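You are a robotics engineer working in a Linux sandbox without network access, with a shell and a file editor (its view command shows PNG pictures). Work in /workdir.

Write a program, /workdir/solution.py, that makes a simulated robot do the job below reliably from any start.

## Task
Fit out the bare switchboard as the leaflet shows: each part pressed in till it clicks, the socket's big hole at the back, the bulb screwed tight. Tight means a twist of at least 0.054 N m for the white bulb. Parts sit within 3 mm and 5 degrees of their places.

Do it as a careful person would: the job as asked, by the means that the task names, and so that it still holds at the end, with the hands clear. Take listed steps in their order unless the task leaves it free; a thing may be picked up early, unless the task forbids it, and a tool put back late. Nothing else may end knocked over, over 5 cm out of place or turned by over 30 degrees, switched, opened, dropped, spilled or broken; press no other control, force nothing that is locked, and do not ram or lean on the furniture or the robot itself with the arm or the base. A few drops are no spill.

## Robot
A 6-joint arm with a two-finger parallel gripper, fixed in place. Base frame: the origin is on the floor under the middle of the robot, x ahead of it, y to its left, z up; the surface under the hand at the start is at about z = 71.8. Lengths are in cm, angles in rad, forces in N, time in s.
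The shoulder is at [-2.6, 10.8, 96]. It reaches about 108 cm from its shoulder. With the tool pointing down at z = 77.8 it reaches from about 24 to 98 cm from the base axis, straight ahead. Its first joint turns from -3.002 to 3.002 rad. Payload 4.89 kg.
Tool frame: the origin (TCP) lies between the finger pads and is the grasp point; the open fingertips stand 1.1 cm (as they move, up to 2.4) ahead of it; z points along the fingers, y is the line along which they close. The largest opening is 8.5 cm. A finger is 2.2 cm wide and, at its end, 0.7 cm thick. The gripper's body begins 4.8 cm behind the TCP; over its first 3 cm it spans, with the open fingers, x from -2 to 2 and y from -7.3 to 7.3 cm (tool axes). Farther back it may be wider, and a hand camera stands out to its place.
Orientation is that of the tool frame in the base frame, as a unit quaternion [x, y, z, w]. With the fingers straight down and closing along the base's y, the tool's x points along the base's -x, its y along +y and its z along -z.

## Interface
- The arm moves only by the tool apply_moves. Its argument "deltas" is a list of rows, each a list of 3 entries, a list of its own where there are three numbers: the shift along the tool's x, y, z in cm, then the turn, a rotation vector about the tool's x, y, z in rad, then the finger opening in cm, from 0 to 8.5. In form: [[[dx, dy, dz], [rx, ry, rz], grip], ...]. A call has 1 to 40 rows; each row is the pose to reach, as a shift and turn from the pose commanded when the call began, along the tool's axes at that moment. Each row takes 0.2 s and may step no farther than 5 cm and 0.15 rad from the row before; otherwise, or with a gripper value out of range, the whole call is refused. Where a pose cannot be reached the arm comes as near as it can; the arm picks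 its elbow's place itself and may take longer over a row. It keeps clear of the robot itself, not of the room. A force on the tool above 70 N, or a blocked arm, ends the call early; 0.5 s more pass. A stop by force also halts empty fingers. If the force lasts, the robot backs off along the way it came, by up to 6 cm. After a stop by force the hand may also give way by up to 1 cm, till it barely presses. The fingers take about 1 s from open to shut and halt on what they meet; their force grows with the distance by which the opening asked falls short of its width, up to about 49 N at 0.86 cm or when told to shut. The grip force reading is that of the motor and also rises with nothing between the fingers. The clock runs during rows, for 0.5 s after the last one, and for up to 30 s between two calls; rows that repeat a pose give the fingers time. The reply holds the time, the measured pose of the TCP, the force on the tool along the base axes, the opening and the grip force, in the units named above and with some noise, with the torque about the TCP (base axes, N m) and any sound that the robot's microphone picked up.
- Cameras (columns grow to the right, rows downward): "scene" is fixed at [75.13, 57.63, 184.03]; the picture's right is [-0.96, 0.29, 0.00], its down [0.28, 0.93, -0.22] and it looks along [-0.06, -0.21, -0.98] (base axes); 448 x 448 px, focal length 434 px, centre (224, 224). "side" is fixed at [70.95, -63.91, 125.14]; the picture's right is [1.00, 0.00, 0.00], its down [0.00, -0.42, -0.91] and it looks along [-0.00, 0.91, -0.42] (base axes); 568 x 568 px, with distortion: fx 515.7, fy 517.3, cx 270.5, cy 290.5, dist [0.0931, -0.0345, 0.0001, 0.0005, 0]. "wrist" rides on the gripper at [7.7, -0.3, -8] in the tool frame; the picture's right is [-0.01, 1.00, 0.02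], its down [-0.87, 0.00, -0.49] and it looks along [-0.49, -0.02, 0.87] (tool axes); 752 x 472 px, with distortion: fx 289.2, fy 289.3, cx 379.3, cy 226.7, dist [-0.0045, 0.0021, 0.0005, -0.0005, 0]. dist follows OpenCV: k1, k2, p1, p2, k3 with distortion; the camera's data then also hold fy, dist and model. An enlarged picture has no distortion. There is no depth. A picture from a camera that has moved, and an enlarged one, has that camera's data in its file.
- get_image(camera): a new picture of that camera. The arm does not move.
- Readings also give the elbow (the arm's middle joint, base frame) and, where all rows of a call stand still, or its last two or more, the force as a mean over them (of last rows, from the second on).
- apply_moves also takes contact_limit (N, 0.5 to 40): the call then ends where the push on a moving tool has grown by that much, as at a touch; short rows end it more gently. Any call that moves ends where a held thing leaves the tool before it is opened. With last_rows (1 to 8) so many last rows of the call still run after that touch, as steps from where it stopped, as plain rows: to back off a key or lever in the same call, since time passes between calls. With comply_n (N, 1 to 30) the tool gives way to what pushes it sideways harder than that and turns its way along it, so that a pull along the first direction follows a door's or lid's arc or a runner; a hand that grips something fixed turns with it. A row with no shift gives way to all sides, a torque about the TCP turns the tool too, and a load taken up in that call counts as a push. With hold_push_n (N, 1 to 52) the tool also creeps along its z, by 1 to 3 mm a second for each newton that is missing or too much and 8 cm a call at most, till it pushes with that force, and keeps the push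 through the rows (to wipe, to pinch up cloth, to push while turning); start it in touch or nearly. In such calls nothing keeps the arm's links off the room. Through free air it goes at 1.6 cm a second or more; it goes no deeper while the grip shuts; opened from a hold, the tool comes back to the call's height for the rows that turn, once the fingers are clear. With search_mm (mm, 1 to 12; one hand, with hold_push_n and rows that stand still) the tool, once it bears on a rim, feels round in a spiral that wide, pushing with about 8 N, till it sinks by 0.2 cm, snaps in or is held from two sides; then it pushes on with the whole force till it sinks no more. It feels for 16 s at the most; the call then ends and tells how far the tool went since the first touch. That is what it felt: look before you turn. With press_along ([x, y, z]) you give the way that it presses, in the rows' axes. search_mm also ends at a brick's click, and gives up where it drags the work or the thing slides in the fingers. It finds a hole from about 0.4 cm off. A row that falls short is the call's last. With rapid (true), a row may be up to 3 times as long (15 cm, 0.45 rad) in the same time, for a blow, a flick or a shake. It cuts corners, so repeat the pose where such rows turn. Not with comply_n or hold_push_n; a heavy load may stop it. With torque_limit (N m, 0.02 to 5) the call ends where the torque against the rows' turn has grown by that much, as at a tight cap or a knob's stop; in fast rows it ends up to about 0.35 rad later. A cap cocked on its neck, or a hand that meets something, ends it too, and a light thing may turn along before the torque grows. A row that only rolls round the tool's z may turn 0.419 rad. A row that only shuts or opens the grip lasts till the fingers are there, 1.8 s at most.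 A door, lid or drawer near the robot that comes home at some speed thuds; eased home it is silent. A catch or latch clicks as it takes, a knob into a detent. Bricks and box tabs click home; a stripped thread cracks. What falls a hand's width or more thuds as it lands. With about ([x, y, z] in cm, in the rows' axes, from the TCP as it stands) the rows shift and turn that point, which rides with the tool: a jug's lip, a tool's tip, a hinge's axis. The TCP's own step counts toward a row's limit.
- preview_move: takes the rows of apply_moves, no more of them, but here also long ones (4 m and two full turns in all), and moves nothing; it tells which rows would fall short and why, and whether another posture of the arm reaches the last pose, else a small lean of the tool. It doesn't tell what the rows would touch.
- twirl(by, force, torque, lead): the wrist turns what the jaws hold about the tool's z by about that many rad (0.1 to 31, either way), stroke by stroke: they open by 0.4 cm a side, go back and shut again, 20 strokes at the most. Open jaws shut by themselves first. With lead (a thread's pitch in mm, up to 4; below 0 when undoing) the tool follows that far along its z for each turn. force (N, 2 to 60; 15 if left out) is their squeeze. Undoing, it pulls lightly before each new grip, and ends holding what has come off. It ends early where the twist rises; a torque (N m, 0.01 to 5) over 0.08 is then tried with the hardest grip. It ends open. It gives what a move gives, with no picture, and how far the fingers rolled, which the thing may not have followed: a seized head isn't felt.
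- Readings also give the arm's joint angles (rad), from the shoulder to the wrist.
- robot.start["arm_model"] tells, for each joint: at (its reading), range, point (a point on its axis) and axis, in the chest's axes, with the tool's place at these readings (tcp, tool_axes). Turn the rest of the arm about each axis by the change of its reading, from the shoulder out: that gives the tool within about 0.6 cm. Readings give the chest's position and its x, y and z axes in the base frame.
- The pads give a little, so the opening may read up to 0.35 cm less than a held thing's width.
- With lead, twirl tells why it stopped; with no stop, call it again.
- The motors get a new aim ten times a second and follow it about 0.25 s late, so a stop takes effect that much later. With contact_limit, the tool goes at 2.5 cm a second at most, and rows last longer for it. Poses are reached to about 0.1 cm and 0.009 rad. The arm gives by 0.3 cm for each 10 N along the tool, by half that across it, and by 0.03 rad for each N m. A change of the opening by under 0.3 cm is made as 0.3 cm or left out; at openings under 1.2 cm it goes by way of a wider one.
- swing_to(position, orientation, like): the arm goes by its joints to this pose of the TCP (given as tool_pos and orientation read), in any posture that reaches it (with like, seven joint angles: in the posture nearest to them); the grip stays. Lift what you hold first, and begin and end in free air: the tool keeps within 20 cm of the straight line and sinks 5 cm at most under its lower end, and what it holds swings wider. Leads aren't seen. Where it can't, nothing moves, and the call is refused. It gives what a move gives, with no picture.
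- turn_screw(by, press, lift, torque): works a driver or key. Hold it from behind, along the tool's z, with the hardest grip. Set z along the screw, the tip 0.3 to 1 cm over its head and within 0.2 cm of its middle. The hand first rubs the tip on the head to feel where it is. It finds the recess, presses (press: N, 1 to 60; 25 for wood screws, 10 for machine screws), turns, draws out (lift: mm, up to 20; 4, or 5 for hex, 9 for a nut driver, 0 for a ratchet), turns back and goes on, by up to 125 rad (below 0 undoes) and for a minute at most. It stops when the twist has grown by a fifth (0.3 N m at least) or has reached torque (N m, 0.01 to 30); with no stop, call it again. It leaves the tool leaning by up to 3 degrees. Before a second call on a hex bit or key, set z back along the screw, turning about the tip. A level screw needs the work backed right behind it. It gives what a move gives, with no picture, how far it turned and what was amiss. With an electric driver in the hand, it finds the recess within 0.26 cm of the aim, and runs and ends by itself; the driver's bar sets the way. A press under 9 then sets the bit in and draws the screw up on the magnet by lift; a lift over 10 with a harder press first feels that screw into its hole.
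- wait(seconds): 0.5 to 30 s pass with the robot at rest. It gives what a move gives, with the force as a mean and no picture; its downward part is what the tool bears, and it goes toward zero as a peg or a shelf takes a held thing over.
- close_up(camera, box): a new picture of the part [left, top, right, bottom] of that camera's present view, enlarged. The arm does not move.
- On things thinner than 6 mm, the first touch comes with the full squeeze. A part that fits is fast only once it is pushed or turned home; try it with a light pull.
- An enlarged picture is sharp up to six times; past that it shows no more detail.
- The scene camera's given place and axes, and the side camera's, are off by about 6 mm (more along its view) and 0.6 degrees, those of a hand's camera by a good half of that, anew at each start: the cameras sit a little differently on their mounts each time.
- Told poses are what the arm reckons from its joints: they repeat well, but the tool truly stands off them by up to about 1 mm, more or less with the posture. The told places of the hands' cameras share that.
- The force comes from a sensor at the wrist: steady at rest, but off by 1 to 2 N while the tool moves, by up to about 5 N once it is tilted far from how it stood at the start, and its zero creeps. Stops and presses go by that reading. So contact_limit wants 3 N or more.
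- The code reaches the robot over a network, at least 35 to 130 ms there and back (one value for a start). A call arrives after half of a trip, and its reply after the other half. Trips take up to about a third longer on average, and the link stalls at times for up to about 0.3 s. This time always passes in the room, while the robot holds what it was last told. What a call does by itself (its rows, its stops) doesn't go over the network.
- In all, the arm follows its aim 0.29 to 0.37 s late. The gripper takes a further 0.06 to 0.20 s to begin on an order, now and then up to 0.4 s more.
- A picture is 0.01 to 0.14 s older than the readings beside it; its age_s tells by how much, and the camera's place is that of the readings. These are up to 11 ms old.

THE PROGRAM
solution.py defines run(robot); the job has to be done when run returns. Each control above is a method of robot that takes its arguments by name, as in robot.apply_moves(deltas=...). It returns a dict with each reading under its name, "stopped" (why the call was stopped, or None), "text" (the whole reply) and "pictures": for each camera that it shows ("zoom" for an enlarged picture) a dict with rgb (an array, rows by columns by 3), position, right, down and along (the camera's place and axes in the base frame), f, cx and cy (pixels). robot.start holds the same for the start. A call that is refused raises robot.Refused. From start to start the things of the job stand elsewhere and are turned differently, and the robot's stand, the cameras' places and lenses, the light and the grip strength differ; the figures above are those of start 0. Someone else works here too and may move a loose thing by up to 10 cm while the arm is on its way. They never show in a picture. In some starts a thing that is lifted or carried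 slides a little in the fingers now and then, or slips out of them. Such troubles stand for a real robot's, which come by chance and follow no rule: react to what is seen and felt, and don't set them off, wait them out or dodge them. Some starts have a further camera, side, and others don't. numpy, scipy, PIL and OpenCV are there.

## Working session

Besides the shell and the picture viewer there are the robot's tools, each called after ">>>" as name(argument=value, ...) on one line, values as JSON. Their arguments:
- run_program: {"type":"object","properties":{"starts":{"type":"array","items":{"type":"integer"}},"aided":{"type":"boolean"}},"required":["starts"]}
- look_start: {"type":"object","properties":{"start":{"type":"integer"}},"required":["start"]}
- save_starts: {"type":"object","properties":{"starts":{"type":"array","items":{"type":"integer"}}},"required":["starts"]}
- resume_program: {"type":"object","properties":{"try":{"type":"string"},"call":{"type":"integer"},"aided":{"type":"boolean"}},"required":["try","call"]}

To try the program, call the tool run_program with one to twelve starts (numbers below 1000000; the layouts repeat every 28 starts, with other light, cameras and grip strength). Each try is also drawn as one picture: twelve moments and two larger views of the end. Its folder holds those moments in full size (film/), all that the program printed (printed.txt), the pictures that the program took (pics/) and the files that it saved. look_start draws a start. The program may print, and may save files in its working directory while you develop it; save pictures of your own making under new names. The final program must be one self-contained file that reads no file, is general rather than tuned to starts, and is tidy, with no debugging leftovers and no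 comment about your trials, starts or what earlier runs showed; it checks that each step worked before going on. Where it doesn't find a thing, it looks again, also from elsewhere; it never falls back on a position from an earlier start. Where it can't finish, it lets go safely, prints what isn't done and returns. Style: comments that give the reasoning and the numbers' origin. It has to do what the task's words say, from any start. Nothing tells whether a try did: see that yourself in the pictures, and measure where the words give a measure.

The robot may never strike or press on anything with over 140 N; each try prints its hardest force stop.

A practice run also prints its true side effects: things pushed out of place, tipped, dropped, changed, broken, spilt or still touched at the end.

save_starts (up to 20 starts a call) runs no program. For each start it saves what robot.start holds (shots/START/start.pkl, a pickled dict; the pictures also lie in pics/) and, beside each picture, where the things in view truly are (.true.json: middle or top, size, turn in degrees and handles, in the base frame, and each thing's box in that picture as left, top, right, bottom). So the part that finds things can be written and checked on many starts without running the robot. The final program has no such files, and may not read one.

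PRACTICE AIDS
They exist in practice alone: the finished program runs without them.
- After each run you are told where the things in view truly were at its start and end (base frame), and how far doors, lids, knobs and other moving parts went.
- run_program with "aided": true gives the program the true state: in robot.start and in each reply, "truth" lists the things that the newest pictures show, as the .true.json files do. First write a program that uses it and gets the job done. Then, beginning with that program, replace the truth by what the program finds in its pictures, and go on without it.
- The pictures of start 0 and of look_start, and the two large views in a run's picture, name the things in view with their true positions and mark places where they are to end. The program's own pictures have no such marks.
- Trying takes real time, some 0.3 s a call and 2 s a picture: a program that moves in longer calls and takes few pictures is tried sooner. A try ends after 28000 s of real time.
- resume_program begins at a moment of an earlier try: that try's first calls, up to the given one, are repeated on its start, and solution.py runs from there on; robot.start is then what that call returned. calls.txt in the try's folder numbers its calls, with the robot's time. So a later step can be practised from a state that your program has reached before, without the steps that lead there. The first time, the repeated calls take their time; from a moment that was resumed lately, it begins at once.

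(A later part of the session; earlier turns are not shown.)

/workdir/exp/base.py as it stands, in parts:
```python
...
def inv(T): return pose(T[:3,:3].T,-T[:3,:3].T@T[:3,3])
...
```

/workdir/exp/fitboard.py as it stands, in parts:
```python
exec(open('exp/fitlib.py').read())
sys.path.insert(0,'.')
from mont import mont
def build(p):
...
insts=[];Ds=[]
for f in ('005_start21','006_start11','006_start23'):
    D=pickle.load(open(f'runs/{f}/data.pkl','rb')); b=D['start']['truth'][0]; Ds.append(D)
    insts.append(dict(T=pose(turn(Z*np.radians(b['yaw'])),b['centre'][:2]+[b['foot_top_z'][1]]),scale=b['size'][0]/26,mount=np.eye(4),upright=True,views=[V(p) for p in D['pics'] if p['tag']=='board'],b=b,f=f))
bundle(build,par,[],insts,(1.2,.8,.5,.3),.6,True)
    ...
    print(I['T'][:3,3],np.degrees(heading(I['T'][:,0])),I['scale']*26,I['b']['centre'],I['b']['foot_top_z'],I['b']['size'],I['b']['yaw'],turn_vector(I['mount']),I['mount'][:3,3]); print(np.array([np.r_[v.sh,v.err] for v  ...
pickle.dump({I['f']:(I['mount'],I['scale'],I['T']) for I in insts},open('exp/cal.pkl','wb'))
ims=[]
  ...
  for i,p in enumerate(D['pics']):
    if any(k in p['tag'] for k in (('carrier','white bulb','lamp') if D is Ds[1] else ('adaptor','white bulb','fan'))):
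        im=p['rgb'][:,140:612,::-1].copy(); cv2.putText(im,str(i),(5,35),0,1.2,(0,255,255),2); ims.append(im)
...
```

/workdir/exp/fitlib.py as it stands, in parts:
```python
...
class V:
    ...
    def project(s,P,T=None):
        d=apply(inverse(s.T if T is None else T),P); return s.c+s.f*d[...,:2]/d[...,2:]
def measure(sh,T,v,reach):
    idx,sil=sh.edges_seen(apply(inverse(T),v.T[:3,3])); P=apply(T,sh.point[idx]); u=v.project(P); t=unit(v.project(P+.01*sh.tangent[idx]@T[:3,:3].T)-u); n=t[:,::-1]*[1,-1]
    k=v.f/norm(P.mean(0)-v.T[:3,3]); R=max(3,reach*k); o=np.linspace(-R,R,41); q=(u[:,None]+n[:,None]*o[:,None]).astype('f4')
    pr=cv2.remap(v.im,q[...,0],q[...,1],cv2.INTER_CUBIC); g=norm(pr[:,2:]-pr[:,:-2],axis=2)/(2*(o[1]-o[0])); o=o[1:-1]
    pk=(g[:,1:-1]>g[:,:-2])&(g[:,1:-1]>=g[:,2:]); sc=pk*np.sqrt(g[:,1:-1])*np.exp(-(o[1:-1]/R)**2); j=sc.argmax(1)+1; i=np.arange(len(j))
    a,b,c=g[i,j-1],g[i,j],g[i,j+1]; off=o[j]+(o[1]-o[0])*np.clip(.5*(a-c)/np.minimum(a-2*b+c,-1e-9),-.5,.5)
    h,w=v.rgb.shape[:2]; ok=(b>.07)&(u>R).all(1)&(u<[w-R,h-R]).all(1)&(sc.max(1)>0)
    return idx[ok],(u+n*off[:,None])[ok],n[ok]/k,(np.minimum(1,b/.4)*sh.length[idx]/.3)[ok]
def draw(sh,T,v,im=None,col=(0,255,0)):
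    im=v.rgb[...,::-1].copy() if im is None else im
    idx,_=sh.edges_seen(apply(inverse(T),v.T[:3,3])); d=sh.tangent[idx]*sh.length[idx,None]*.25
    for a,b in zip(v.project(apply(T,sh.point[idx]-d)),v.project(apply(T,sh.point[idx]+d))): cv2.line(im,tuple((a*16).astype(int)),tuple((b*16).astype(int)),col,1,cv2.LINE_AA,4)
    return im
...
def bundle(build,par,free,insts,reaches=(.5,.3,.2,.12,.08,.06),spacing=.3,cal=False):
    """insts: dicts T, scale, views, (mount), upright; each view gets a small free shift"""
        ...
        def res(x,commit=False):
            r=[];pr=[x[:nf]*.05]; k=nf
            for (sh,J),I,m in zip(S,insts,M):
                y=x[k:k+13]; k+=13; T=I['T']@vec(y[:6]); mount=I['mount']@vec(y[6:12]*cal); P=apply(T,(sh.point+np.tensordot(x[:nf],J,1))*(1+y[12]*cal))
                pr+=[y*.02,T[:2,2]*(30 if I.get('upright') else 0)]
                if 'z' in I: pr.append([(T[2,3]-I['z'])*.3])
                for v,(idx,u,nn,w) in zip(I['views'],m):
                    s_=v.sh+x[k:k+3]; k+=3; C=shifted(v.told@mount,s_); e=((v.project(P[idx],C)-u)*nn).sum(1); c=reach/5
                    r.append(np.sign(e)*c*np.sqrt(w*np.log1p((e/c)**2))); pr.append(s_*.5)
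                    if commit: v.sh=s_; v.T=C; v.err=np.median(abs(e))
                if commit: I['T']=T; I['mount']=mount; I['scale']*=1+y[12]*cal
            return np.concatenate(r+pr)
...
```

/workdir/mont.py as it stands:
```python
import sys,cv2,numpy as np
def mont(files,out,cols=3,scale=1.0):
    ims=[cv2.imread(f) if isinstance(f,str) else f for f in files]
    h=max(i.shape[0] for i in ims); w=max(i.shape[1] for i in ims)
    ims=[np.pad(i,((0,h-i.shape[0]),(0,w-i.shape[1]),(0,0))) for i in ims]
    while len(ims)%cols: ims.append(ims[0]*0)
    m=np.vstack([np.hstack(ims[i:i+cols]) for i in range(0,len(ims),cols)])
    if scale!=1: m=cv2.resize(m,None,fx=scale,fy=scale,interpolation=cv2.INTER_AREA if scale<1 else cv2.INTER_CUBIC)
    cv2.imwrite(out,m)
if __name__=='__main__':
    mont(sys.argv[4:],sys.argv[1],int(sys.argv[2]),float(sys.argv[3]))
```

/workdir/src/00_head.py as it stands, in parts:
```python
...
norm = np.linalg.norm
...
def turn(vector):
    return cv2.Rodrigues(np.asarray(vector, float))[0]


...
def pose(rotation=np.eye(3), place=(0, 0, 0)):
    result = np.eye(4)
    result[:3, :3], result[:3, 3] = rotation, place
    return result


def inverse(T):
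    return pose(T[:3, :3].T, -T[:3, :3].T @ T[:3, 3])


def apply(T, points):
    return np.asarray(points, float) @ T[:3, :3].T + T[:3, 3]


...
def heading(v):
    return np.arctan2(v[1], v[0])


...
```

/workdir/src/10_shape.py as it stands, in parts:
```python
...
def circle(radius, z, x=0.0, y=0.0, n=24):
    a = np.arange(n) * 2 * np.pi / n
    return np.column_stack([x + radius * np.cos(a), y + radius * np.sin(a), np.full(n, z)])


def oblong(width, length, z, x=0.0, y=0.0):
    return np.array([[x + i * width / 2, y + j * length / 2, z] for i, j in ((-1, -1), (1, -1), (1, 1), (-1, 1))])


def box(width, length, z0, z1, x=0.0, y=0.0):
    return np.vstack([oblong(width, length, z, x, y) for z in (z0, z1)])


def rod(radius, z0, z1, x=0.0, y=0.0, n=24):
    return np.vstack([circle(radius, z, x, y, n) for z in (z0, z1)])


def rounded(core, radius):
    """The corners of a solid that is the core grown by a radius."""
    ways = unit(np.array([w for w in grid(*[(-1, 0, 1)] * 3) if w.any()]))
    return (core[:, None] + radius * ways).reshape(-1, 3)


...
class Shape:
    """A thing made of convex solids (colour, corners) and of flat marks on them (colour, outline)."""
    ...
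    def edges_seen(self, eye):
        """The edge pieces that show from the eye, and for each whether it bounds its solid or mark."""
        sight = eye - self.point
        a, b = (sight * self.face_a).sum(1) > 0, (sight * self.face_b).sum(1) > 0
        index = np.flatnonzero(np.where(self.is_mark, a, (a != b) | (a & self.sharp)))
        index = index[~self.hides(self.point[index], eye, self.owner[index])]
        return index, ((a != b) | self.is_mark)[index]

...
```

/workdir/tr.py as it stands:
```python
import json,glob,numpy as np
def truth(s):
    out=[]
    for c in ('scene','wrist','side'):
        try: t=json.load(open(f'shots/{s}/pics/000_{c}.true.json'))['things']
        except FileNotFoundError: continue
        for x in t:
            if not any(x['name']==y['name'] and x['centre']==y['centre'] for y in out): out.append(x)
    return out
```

View /workdir/v/a.png

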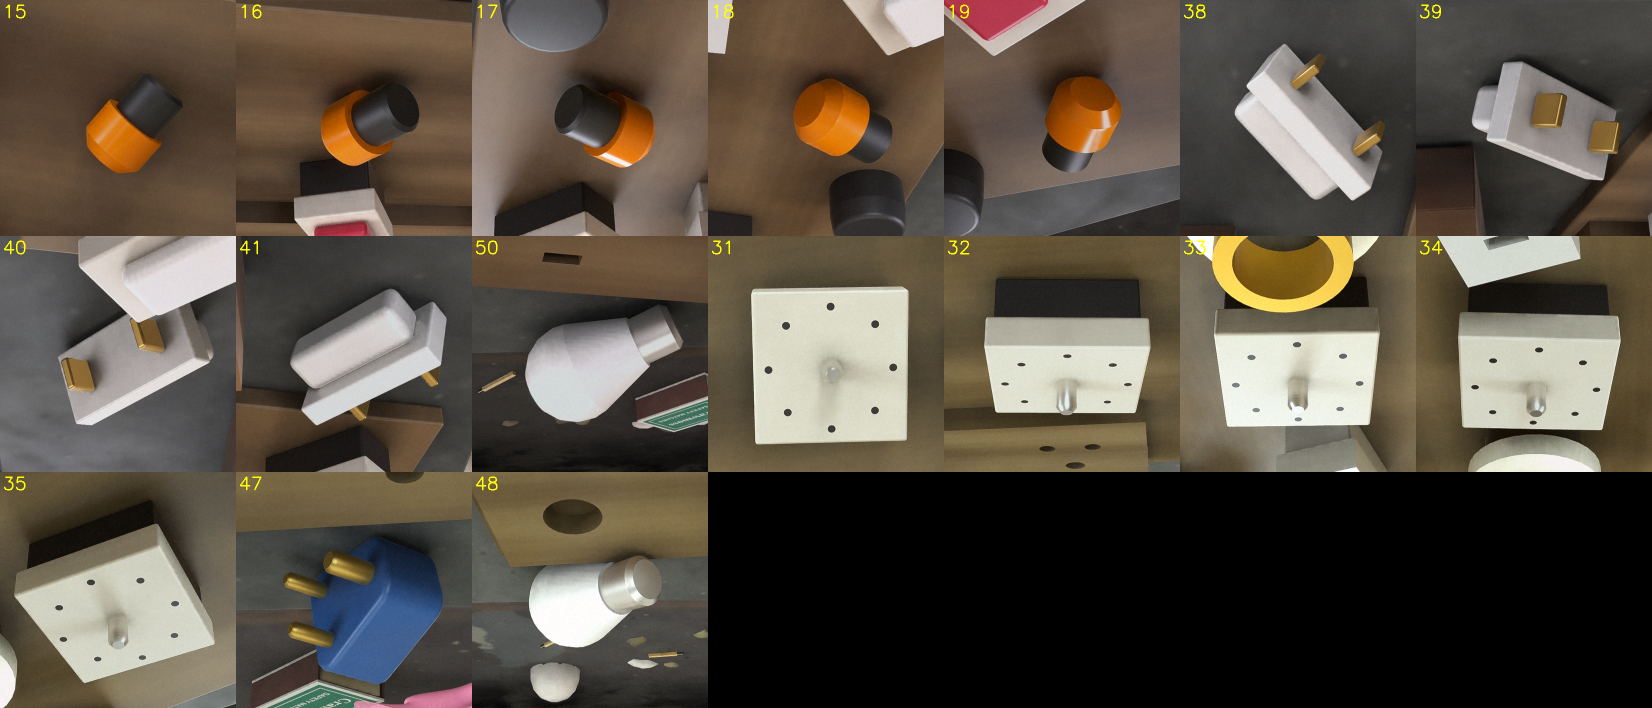

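```bash
cd /workdir && export OMP_NUM_THREADS=1 OPENBLAS_NUM_THREADS=1 && cat >> tr.py <<'E'
NOM={'bare switchboard':(26,16,4),'bulb holder':(5,5),'three-pin module':(5,5,3),'china fuse base':(3,5.2,2.6),'white switch':(2.6,4.6),'red switch':(3,4.6),'china fuse carrier':(2.4,4.8,3.2),'regulator knob':(2.8,2.8),'fittings board':(31,22)}
def true_scale(T):
    lo,hi=0,9
    for t in T:
        for n,v in zip(NOM.get(t['name'],()),t['size']): lo=max(lo,(v-.05)/n); hi=min(hi,(v+.05)/n)
    return (lo+hi)/2
E
sed -i "s/pr+=\[y\*.02,/pr+=[y*.02,y[12:]*(300 if I.get('fixs') else 0),/" exp/fitlib.py
sed -i "s/scale=b\['size'\]\[0\]\/26,/scale=true_scale(D['start']['truth']),fixs=True,/; s/^from mont import mont/from mont import mont\nfrom tr import */" exp/fitboard.py
python3 exp/fitboard.py | grep -v '^ *\[\[\?[ -]'
cat > exp/fitparts.py <<'E'
exec(open('exp/fitlib.py').read())
sys.path.insert(0,'.')
from mont import mont
np.set_printoptions(precision=2,suppress=True,linewidth=200)
cal=pickle.load(open('exp/cal.pkl','rb'))
def P(f):
    import inspect
    d={k:v.default for k,v in inspect.signature(f).parameters.items()}
    return (lambda p:f(**p)),d
def sw(W,RW,col):
    def f(w=W,l=4.6,bw=W-.4,bl=4.2,z1=1.4,z2=2.3,rw=RW,rl=3.0,rz=2.8,a=.07):
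        r=.15; k=apply(pose(turn(X*a),Z*rz),rounded(box(rw-2*r,rl-2*r,-.7,-r),r))
        return [('dark',box(bw,bl,0,z1)),('white',box(w,l,z1,z2)),(col,k)],[]
    return f
def holder(r0=1.9,r1=2.5,r2=1.5,r3=1.08,z1=1.4,z2=2.4,z3=4.1): return [('dark',rod(r0,0,z1)),('white',rod(r1,z1,z2)),('brass',rod(r2,z2,z3))],[('hole',circle(r3,z3))]
def socket(w=5,b=4.6,z1=1.4,z2=3,r1=.3,r2=.24,y1=1.1,y2=-.7,x2=.8): return [('dark',box(b,b,0,z1)),('white',box(w,w,z1,z2))],[('hole',circle(r1,z2,0,y1,12)),('hole',circle(r2,z2,x2,y2,12)),('hole',circle(r2,z2,-x2,y2,12))]
def base(w=3,l=5.2,bw=2.6,bl=4.8,z1=1.4,z2=2.6,sw=1.,sl=.3,y=1.3): return [('white',box(bw,bl,0,z1)),('white',box(w,l,z1,z2))],[('hole',oblong(sw,sl,z2,0,s*y)) for s in (1,-1)]
def lamp(r0=.8,r1=1.05,r2=.7,z1=1.4,z2=2.5,z3=2.9): return [('dark',np.vstack([circle(r0-.1,0),rod(r0,.1,z1)])),('orange',np.vstack([rod(r1,z1,z2),circle(r2,z3)]))],[]
def reg(w=4.6,b=4.2,z1=1.4,z2=2.4,z3=3.35,r=.3,R=1.85,d=.11): return [('dark',box(b,b,0,z1)),('white',box(w,w,z1,z2)),('steel',rod(r,z2,z3,n=12))],[('hole',circle(d,z2,x,y,8)) for x,y,_ in circle(R,0,n=8)]
def car(w=2.4,l=4.8,z1=1.,z2=1.8,z3=3.2,hw=1.3,hl=3.8,bw=.95,bl=.25):
    r=.25; return [('white',box(w,l,z1,z2)),('white',rounded(box(hw-2*r,hl-2*r,z2,z3-r),r))]+[('brass',box(bw,bl,0,z1,0,s*1.3)) for s in (1,-1)],[]
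def knob(r0=1.4,r1=1.3,z1=.9,z2=1.9): return [('dark',np.vstack([rod(r0,0,z1),circle(r1,z2-.15),circle(r1-.12,z2)]))],[]
def ada(z1=1.4,z2=3.6,xa=.5,ya=1.5,xb=1.2,yb=-1.1,R=.6,r1=.29,r2=.23):
    b=np.vstack([np.vstack([rod(R,z1+.12,z2-.12,x,y,16),rod(R-.1,z1,z2,x,y,16)]) for x,y in ((xa,ya),(-xa,ya),(xb,yb),(-xb,yb))])
    return [('blue',b),('brass',rod(r1,0,z1,0,1.1,12))]+[('brass',rod(r2,0,z1,x,-.7,12)) for x in (.8,-.8)],[]
def bulb(r0=1.05,z1=1.7,r1=1.2,R=2.2,zc=4.95): return [('steel',np.vstack([circle(r0-.2,0),rod(r0,.2,z1)])),('white',np.vstack([circle(r1,z1,n=16)]+[circle(R*np.cos(a),zc+R*np.sin(a),n=16) for a in np.radians([-20,0,20,40,60,80])]))],[]
MOD={'bulb holder':holder,'three-pin module':socket,'china fuse base':base,'pilot lamp':lamp,'white switch':sw(2.6,1.6,'white'),'red switch':sw(3,2,'red'),'fan regulator':reg,'china fuse carrier':car,'regulator knob':knob,'blue adaptor':ada,'white bulb':bulb}
Ds={f:pickle.load(open(f'runs/{f}/data.pkl','rb')) for f in cal}
ims=[]
for name,f in MOD.items():
    if sys.argv[1:] and not any(a in name for a in sys.argv[1:]): continue
    build,par=P(f); insts=[]
    for run,D in Ds.items():
        for t in D['start']['truth']:
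            if t['name']!=name: continue
            vs=[V(p) for p in D['pics'] if p['tag']==name+str(t['centre']) or p['tag']==name]
            vs=[v for v in vs if norm(v.project(np.array(t['centre']))-[376,236])<150]
            if not vs: continue
            mount,s,_=cal[run]; sh=Shape(*build(par),s)
            for v in vs: v.T=v.told@mount
            best=None
            Rs=[turn(Z*np.radians(t['yaw']))] if t['tilt']==0 else [turn(np.radians(t['tilt'])*np.array([np.cos(a),np.sin(a),0])) for a in np.arange(0,6.28,.1309)]
            for R in Rs:
                if t['tilt']: R=turn(Z*(np.radians(t['yaw'])-heading(R[:,0])))@R
                T=pose(R,np.array(t['centre'])-R@sh.middle); sc=sum(measure(sh,T,v,.12)[3].sum()/sh.length[sh.edges_seen(apply(inverse(T),v.T[:3,3]))[0]].sum() for v in vs)
                if best is None or sc>best[0]: best=sc,T
            insts.append(dict(T=best[1],scale=s,mount=mount,views=vs,upright=t['tilt']==0,t=t))
    bundle(build,par,[],insts,(.4,.25))
    par=bundle(build,par,list(par),insts,(.25,.2,.15,.1,.07))
    print(name,{k:round(float(v),2) for k,v in par.items()})
    print('   ',[(apply(I['T'],Shape(*build(par),I['scale']).middle)-I['t']['centre']).round(2).tolist() for I in insts])
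    for I in insts[-2:]:
        for v in I['views'][1:2] or I['views'][:1]: ims.append(draw(Shape(*build(par),I['scale']),I['T'],v)[56:416,196:556])
mont(ims,'v/a.png',6,.85)
E
time python3 exp/fitparts.py
```

```text
{'L': 16.006, 'H': 3.604, 'yb': 3.395, 'yf': -3.998, 'x0': -8.497, 'r0': 1.927, 'x2': 2.598, 'r2': 0.816, 'x1': -1.998, 'w1': 2.637, 'l1': 4.836, 'x3': 8.49, 'w3': 4.633, 'l3': 4.628, 'x4': -9.998, 'w4': 2.238, 'l4': 4.237, 'x5': -5.198, 'w5': 2.245, 'l5': 4.236, 'x6': 1.5, 'w6': 4.23, 'l6': 4.238, 'x7': 8.498, 'w7': 2.637, 'l7': 4.227, 'dr': 0.317, 'dx': 12.201, 'dy': 7.201}
[89.957 35.33  75.946] -53.57561040279523 27.784992074958062 [89.9, 35.4, 73.8] [71.6, 75.9] [27.8, 17.1, 4.3] -54.0 [ 0.005 -0.001 -0.007] [ 0.022 -0.125 -0.022]
[77.814 38.078 75.675] -48.13637013474348 25.424944974785014 [77.8, 38.1, 73.6] [71.7, 75.6] [25.3, 15.6, 3.9] -48.0 [-0.001 -0.001  0.006] [-0.442 -0.09   0.314]
[77.457 55.481 75.27 ] -48.30881560531177 26.466723673289213 [77.5, 55.4, 73.3] [71.3, 75.4] [26.4, 16.3, 4.1] -48.0 [ 0.006 -0.001 -0.005] [ 0.041 -0.183 -0.283]
bulb holder {'r0': 1.89, 'r1': 2.51, 'r2': 1.56, 'r3': 1.12, 'z1': 1.32, 'z2': 2.13, 'z3': 4.03}
    [[0.07, -0.01, 0.1], [0.03, 0.03, 0.14], [-0.1, -0.06, -0.03]]
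three-pin module {'w': 4.99, 'b': 4.54, 'z1': 1.38, 'z2': 2.99, 'r1': 0.38, 'r2': 0.28, 'y1': 1.28, 'y2': -0.94, 'x2': 0.95}
    [[0.09, -0.09, 0.08], [-0.09, -0.11, 0.17], [-0.11, 0.03, -0.03]]
china fuse base {'w': 3.0, 'l': 5.2, 'bw': 2.57, 'bl': 4.76, 'z1': 1.38, 'z2': 2.58, 'sw': 1.05, 'sl': 0.35, 'y': 1.4}
    [[0.02, 0.0, 0.05], [0.02, -0.03, 0.09], [-0.06, 0.05, -0.01]]
pilot lamp {'r0': 0.8, 'r1': 1.05, 'r2': 0.72, 'z1': 1.4, 'z2': 2.52, 'z3': 2.9}
    [[0.03, -0.02, 0.11], [0.0, -0.02, 0.07], [-0.06, -0.01, -0.05]]
white switch {'w': 2.59, 'l': 4.59, 'bw': 2.15, 'bl': 4.15, 'z1': 1.42, 'z2': 2.23, 'rw': 1.58, 'rl': 2.97, 'rz': 2.87, 'a': -0.0}
    [[0.11, -0.07, 0.12], [0.08, -0.04, 0.12], [0.06, 0.03, 0.12], [0.03, 0.06, 0.1], [-0.11, -0.06, -0.06], [-0.07, -0.05, -0.06]]
red switch {'w': 3.0, 'l': 4.59, 'bw': 2.55, 'bl': 4.16, 'z1': 1.42, 'z2': 2.23, 'rw': 1.97, 'rl': 2.97, 'rz': 2.88, 'a': 0.0}
    [[0.08, -0.1, 0.1], [0.01, 0.06, 0.13], [-0.08, -0.04, -0.06]]
fan regulator {'w': 4.59, 'b': 4.16, 'z1': 1.42, 'z2': 2.34, 'z3': 3.21, 'r': 0.3, 'R': 1.86, 'd': 0.09}
    [[0.08, -0.04, -0.0], [-0.03, -0.03, 0.09], [-0.11, 0.01, -0.1]]
china fuse carrier {'w': 2.38, 'l': 4.78, 'z1': 0.99, 'z2': 1.72, 'z3': 3.16, 'hw': 1.36, 'hl': 3.98, 'bw': 0.95, 'bl': 0.07}
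    [[0.04, -0.03, 0.07], [0.04, -0.02, 0.06], [-0.11, -0.01, -0.03]]
regulator knob {'r0': 1.4, 'r1': 1.32, 'z1': 1.03, 'z2': 1.91}
    [[0.02, -0.04, 0.07], [0.05, -0.04, 0.07], [-0.03, -0.07, -0.12]]
blue adaptor {'z1': 1.43, 'z2': 3.59, 'xa': 0.55, 'ya': 1.33, 'xb': 1.11, 'yb': -1.14, 'R': 0.71, 'r1': 0.26, 'r2': 0.21}
    [[0.04, -0.03, 0.06], [-0.01, -0.01, 0.12], [-0.0, 0.02, -0.06]]
white bulb {'r0': 1.08, 'z1': 1.78, 'r1': 1.2, 'R': 2.26, 'zc': 4.99}
    [[0.08, -0.01, 0.13], [0.02, 0.0, 0.14], [-0.04, 0.05, -0.11]]
real	0m40.364s
user	0m40.112s
sys	0m0.252s
```

View /workdir/v/a.png

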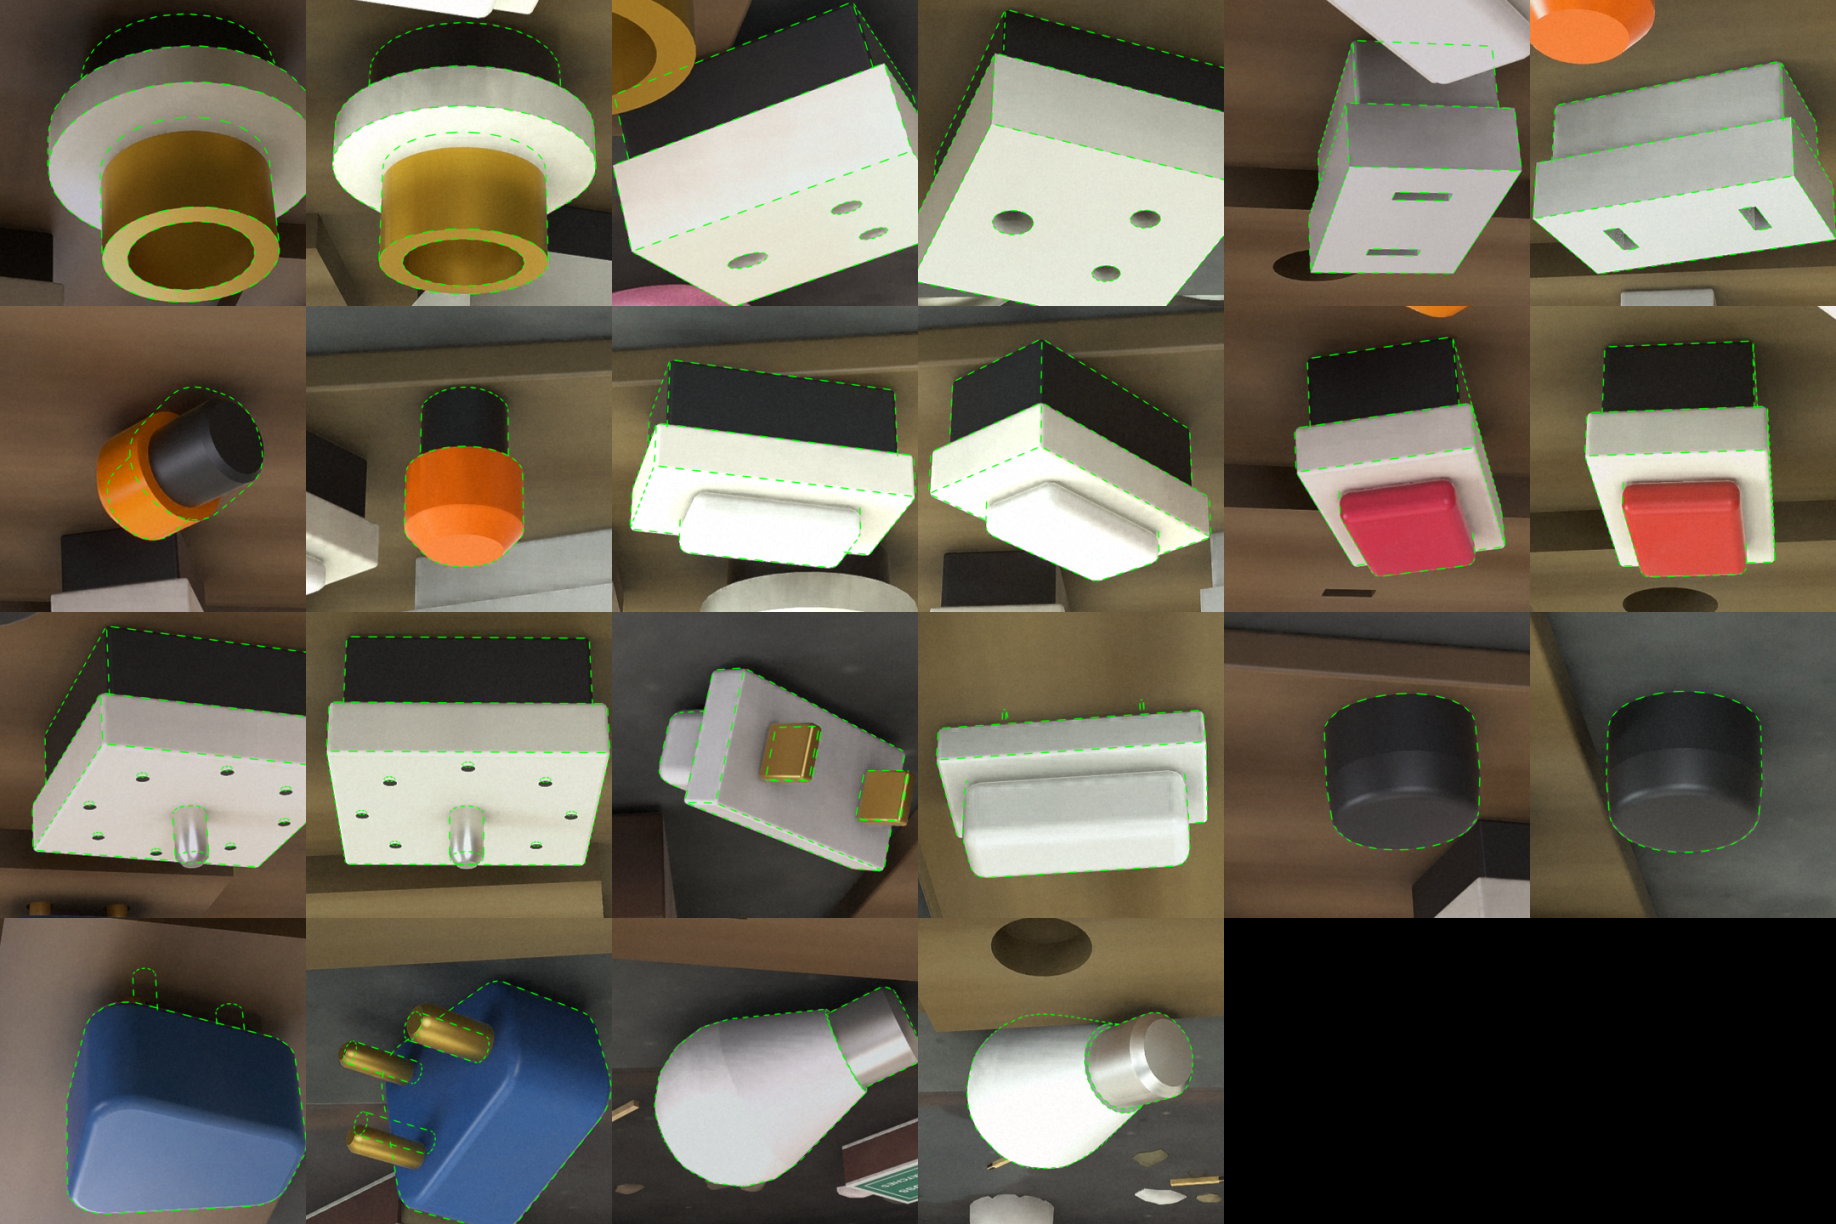

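```bash
cd /workdir && export OMP_NUM_THREADS=1 OPENBLAS_NUM_THREADS=1 && python3 - <<'E'
s=open('exp/fitparts.py').read()
s=s.replace("def holder(r0=1.9,r1=2.5,r2=1.5,r3=1.08,z1=1.4,z2=2.4,z3=4.1): return [('dark',rod(r0,0,z1)),('white',rod(r1,z1,z2)),('brass',rod(r2,z2,z3))]","def holder(r0=1.9,r1=2.5,r2=1.55,r3=1.12,z1=1.4,z2=2.2,z4=2.5,z3=4.1): return [('dark',rod(r0,0,z1)),('white',rod(r1,z1,z2)),('brass',rod(r2,z4,z3))]")
s=s.replace("z1=1.,z2=1.8,z3=3.2,hw=1.3,hl=3.8,bw=.95,bl=.25","z1=1.,z2=1.7,z3=3.2,hw=1.4,hl=4,bw=1.,bl=.3").replace("s*1.3","s*1.4")
s=s.replace("xa=.5,ya=1.5,xb=1.2,yb=-1.1,R=.6,r1=.29,r2=.23","xa=.5,ya=1.55,xb=1.2,yb=-1.05,R=.65,r1=.355,r2=.255").replace("0,1.1,12))]+[('brass',rod(r2,0,z1,x,-.7,12)) for x in (.8,-.8)]","0,1.28,12))]+[('brass',rod(r2,0,z1,x,-.94,12)) for x in (.95,-.95)]")
s=s.replace("            if t['name']!=name: continue","            if t['name']!=name or ('lamp' in name and t['tilt']): continue")
s=s.replace("I['views'][1:2] or","I['views'][2:3] or")
open('exp/fitparts.py','w').write(s)
E
python3 exp/fitparts.py holder carrier adaptor lamp | grep -v '^ '
cat > exp/fithand.py <<'E'
exec(open('exp/fitlib.py').read())
sys.path.insert(0,'.')
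from mont import mont
D=pickle.load(open('runs/005_start21/data.pkl','rb')); P=D['pics']; ims=[]
for i,ax in ((45,0),(51,1),(53,1)):
    v=V(P[i]); k=24; a,z=np.meshgrid(np.arange(-12*k,12*k)/k,np.arange(-20*k,4*k)/k)
    Q=np.stack([a,0*a,z] if ax==0 else [0*a,a,z],-1); u=v.project(apply(P[i]['tool'],Q)).astype('f4')
    im=cv2.remap((255*(v.rgb[...,::-1]/255)**.6).astype('u1'),u[...,0],u[...,1],cv2.INTER_CUBIC)
    for j in range(0,24*k,2*k):
        im[j,::4]=(0,255,255); im[::4,j]=(0,255,255); cv2.putText(im,str(j//k-12),(j,12),0,.4,(0,0,255),1); cv2.putText(im,str(j//k-20),(0,j),0,.4,(0,0,255),1)
    ims.append(im)
mont(ims,'v/b.png',3,1)
E
python3 exp/fithand.py; python3 -c "
import pickle,numpy as np
exec(open('exp/base.py').read())
C=[]
for s in range(40):
    d=pickle.load(open(f'shots/{s}/start.pkl','rb')); w=d['pictures']['wrist']; T=pose(Rot.from_quat(d['orientation']).as_matrix(),d['tool_pos']); c=inv(T)@pose(np.column_stack([w['right'],w['down'],w['along']]),w['position']); C.append(np.r_[c[:3,3],c[:3,2],w['f']])
print(np.min(C,0).round(2),np.max(C,0).round(2))"; python3 mont.py v/a.png 1 0.8 v/a.png
```

```text
bulb holder {'r0': 1.89, 'r1': 2.51, 'r2': 1.56, 'r3': 1.12, 'z1': 1.31, 'z2': 2.12, 'z4': 2.42, 'z3': 4.02}
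pilot lamp {'r0': 0.8, 'r1': 1.05, 'r2': 0.7, 'z1': 1.41, 'z2': 2.52, 'z3': 2.92}
china fuse carrier {'w': 2.38, 'l': 4.78, 'z1': 1.01, 'z2': 1.75, 'z3': 3.18, 'hw': 1.35, 'hl': 3.99, 'bw': 0.94, 'bl': 0.25}
blue adaptor {'z1': 1.31, 'z2': 3.47, 'xa': 0.55, 'ya': 1.39, 'xb': 1.11, 'yb': -1.09, 'R': 0.71, 'r1': 0.36, 'r2': 0.26}
[ 7.340e+00 -4.600e-01 -8.610e+00 -5.100e-01 -7.000e-02  8.600e-01
  2.877e+02] [ 8.430e+00  7.300e-01 -7.930e+00 -3.600e-01  7.000e-02  9.300e-01
  3.734e+02]
```

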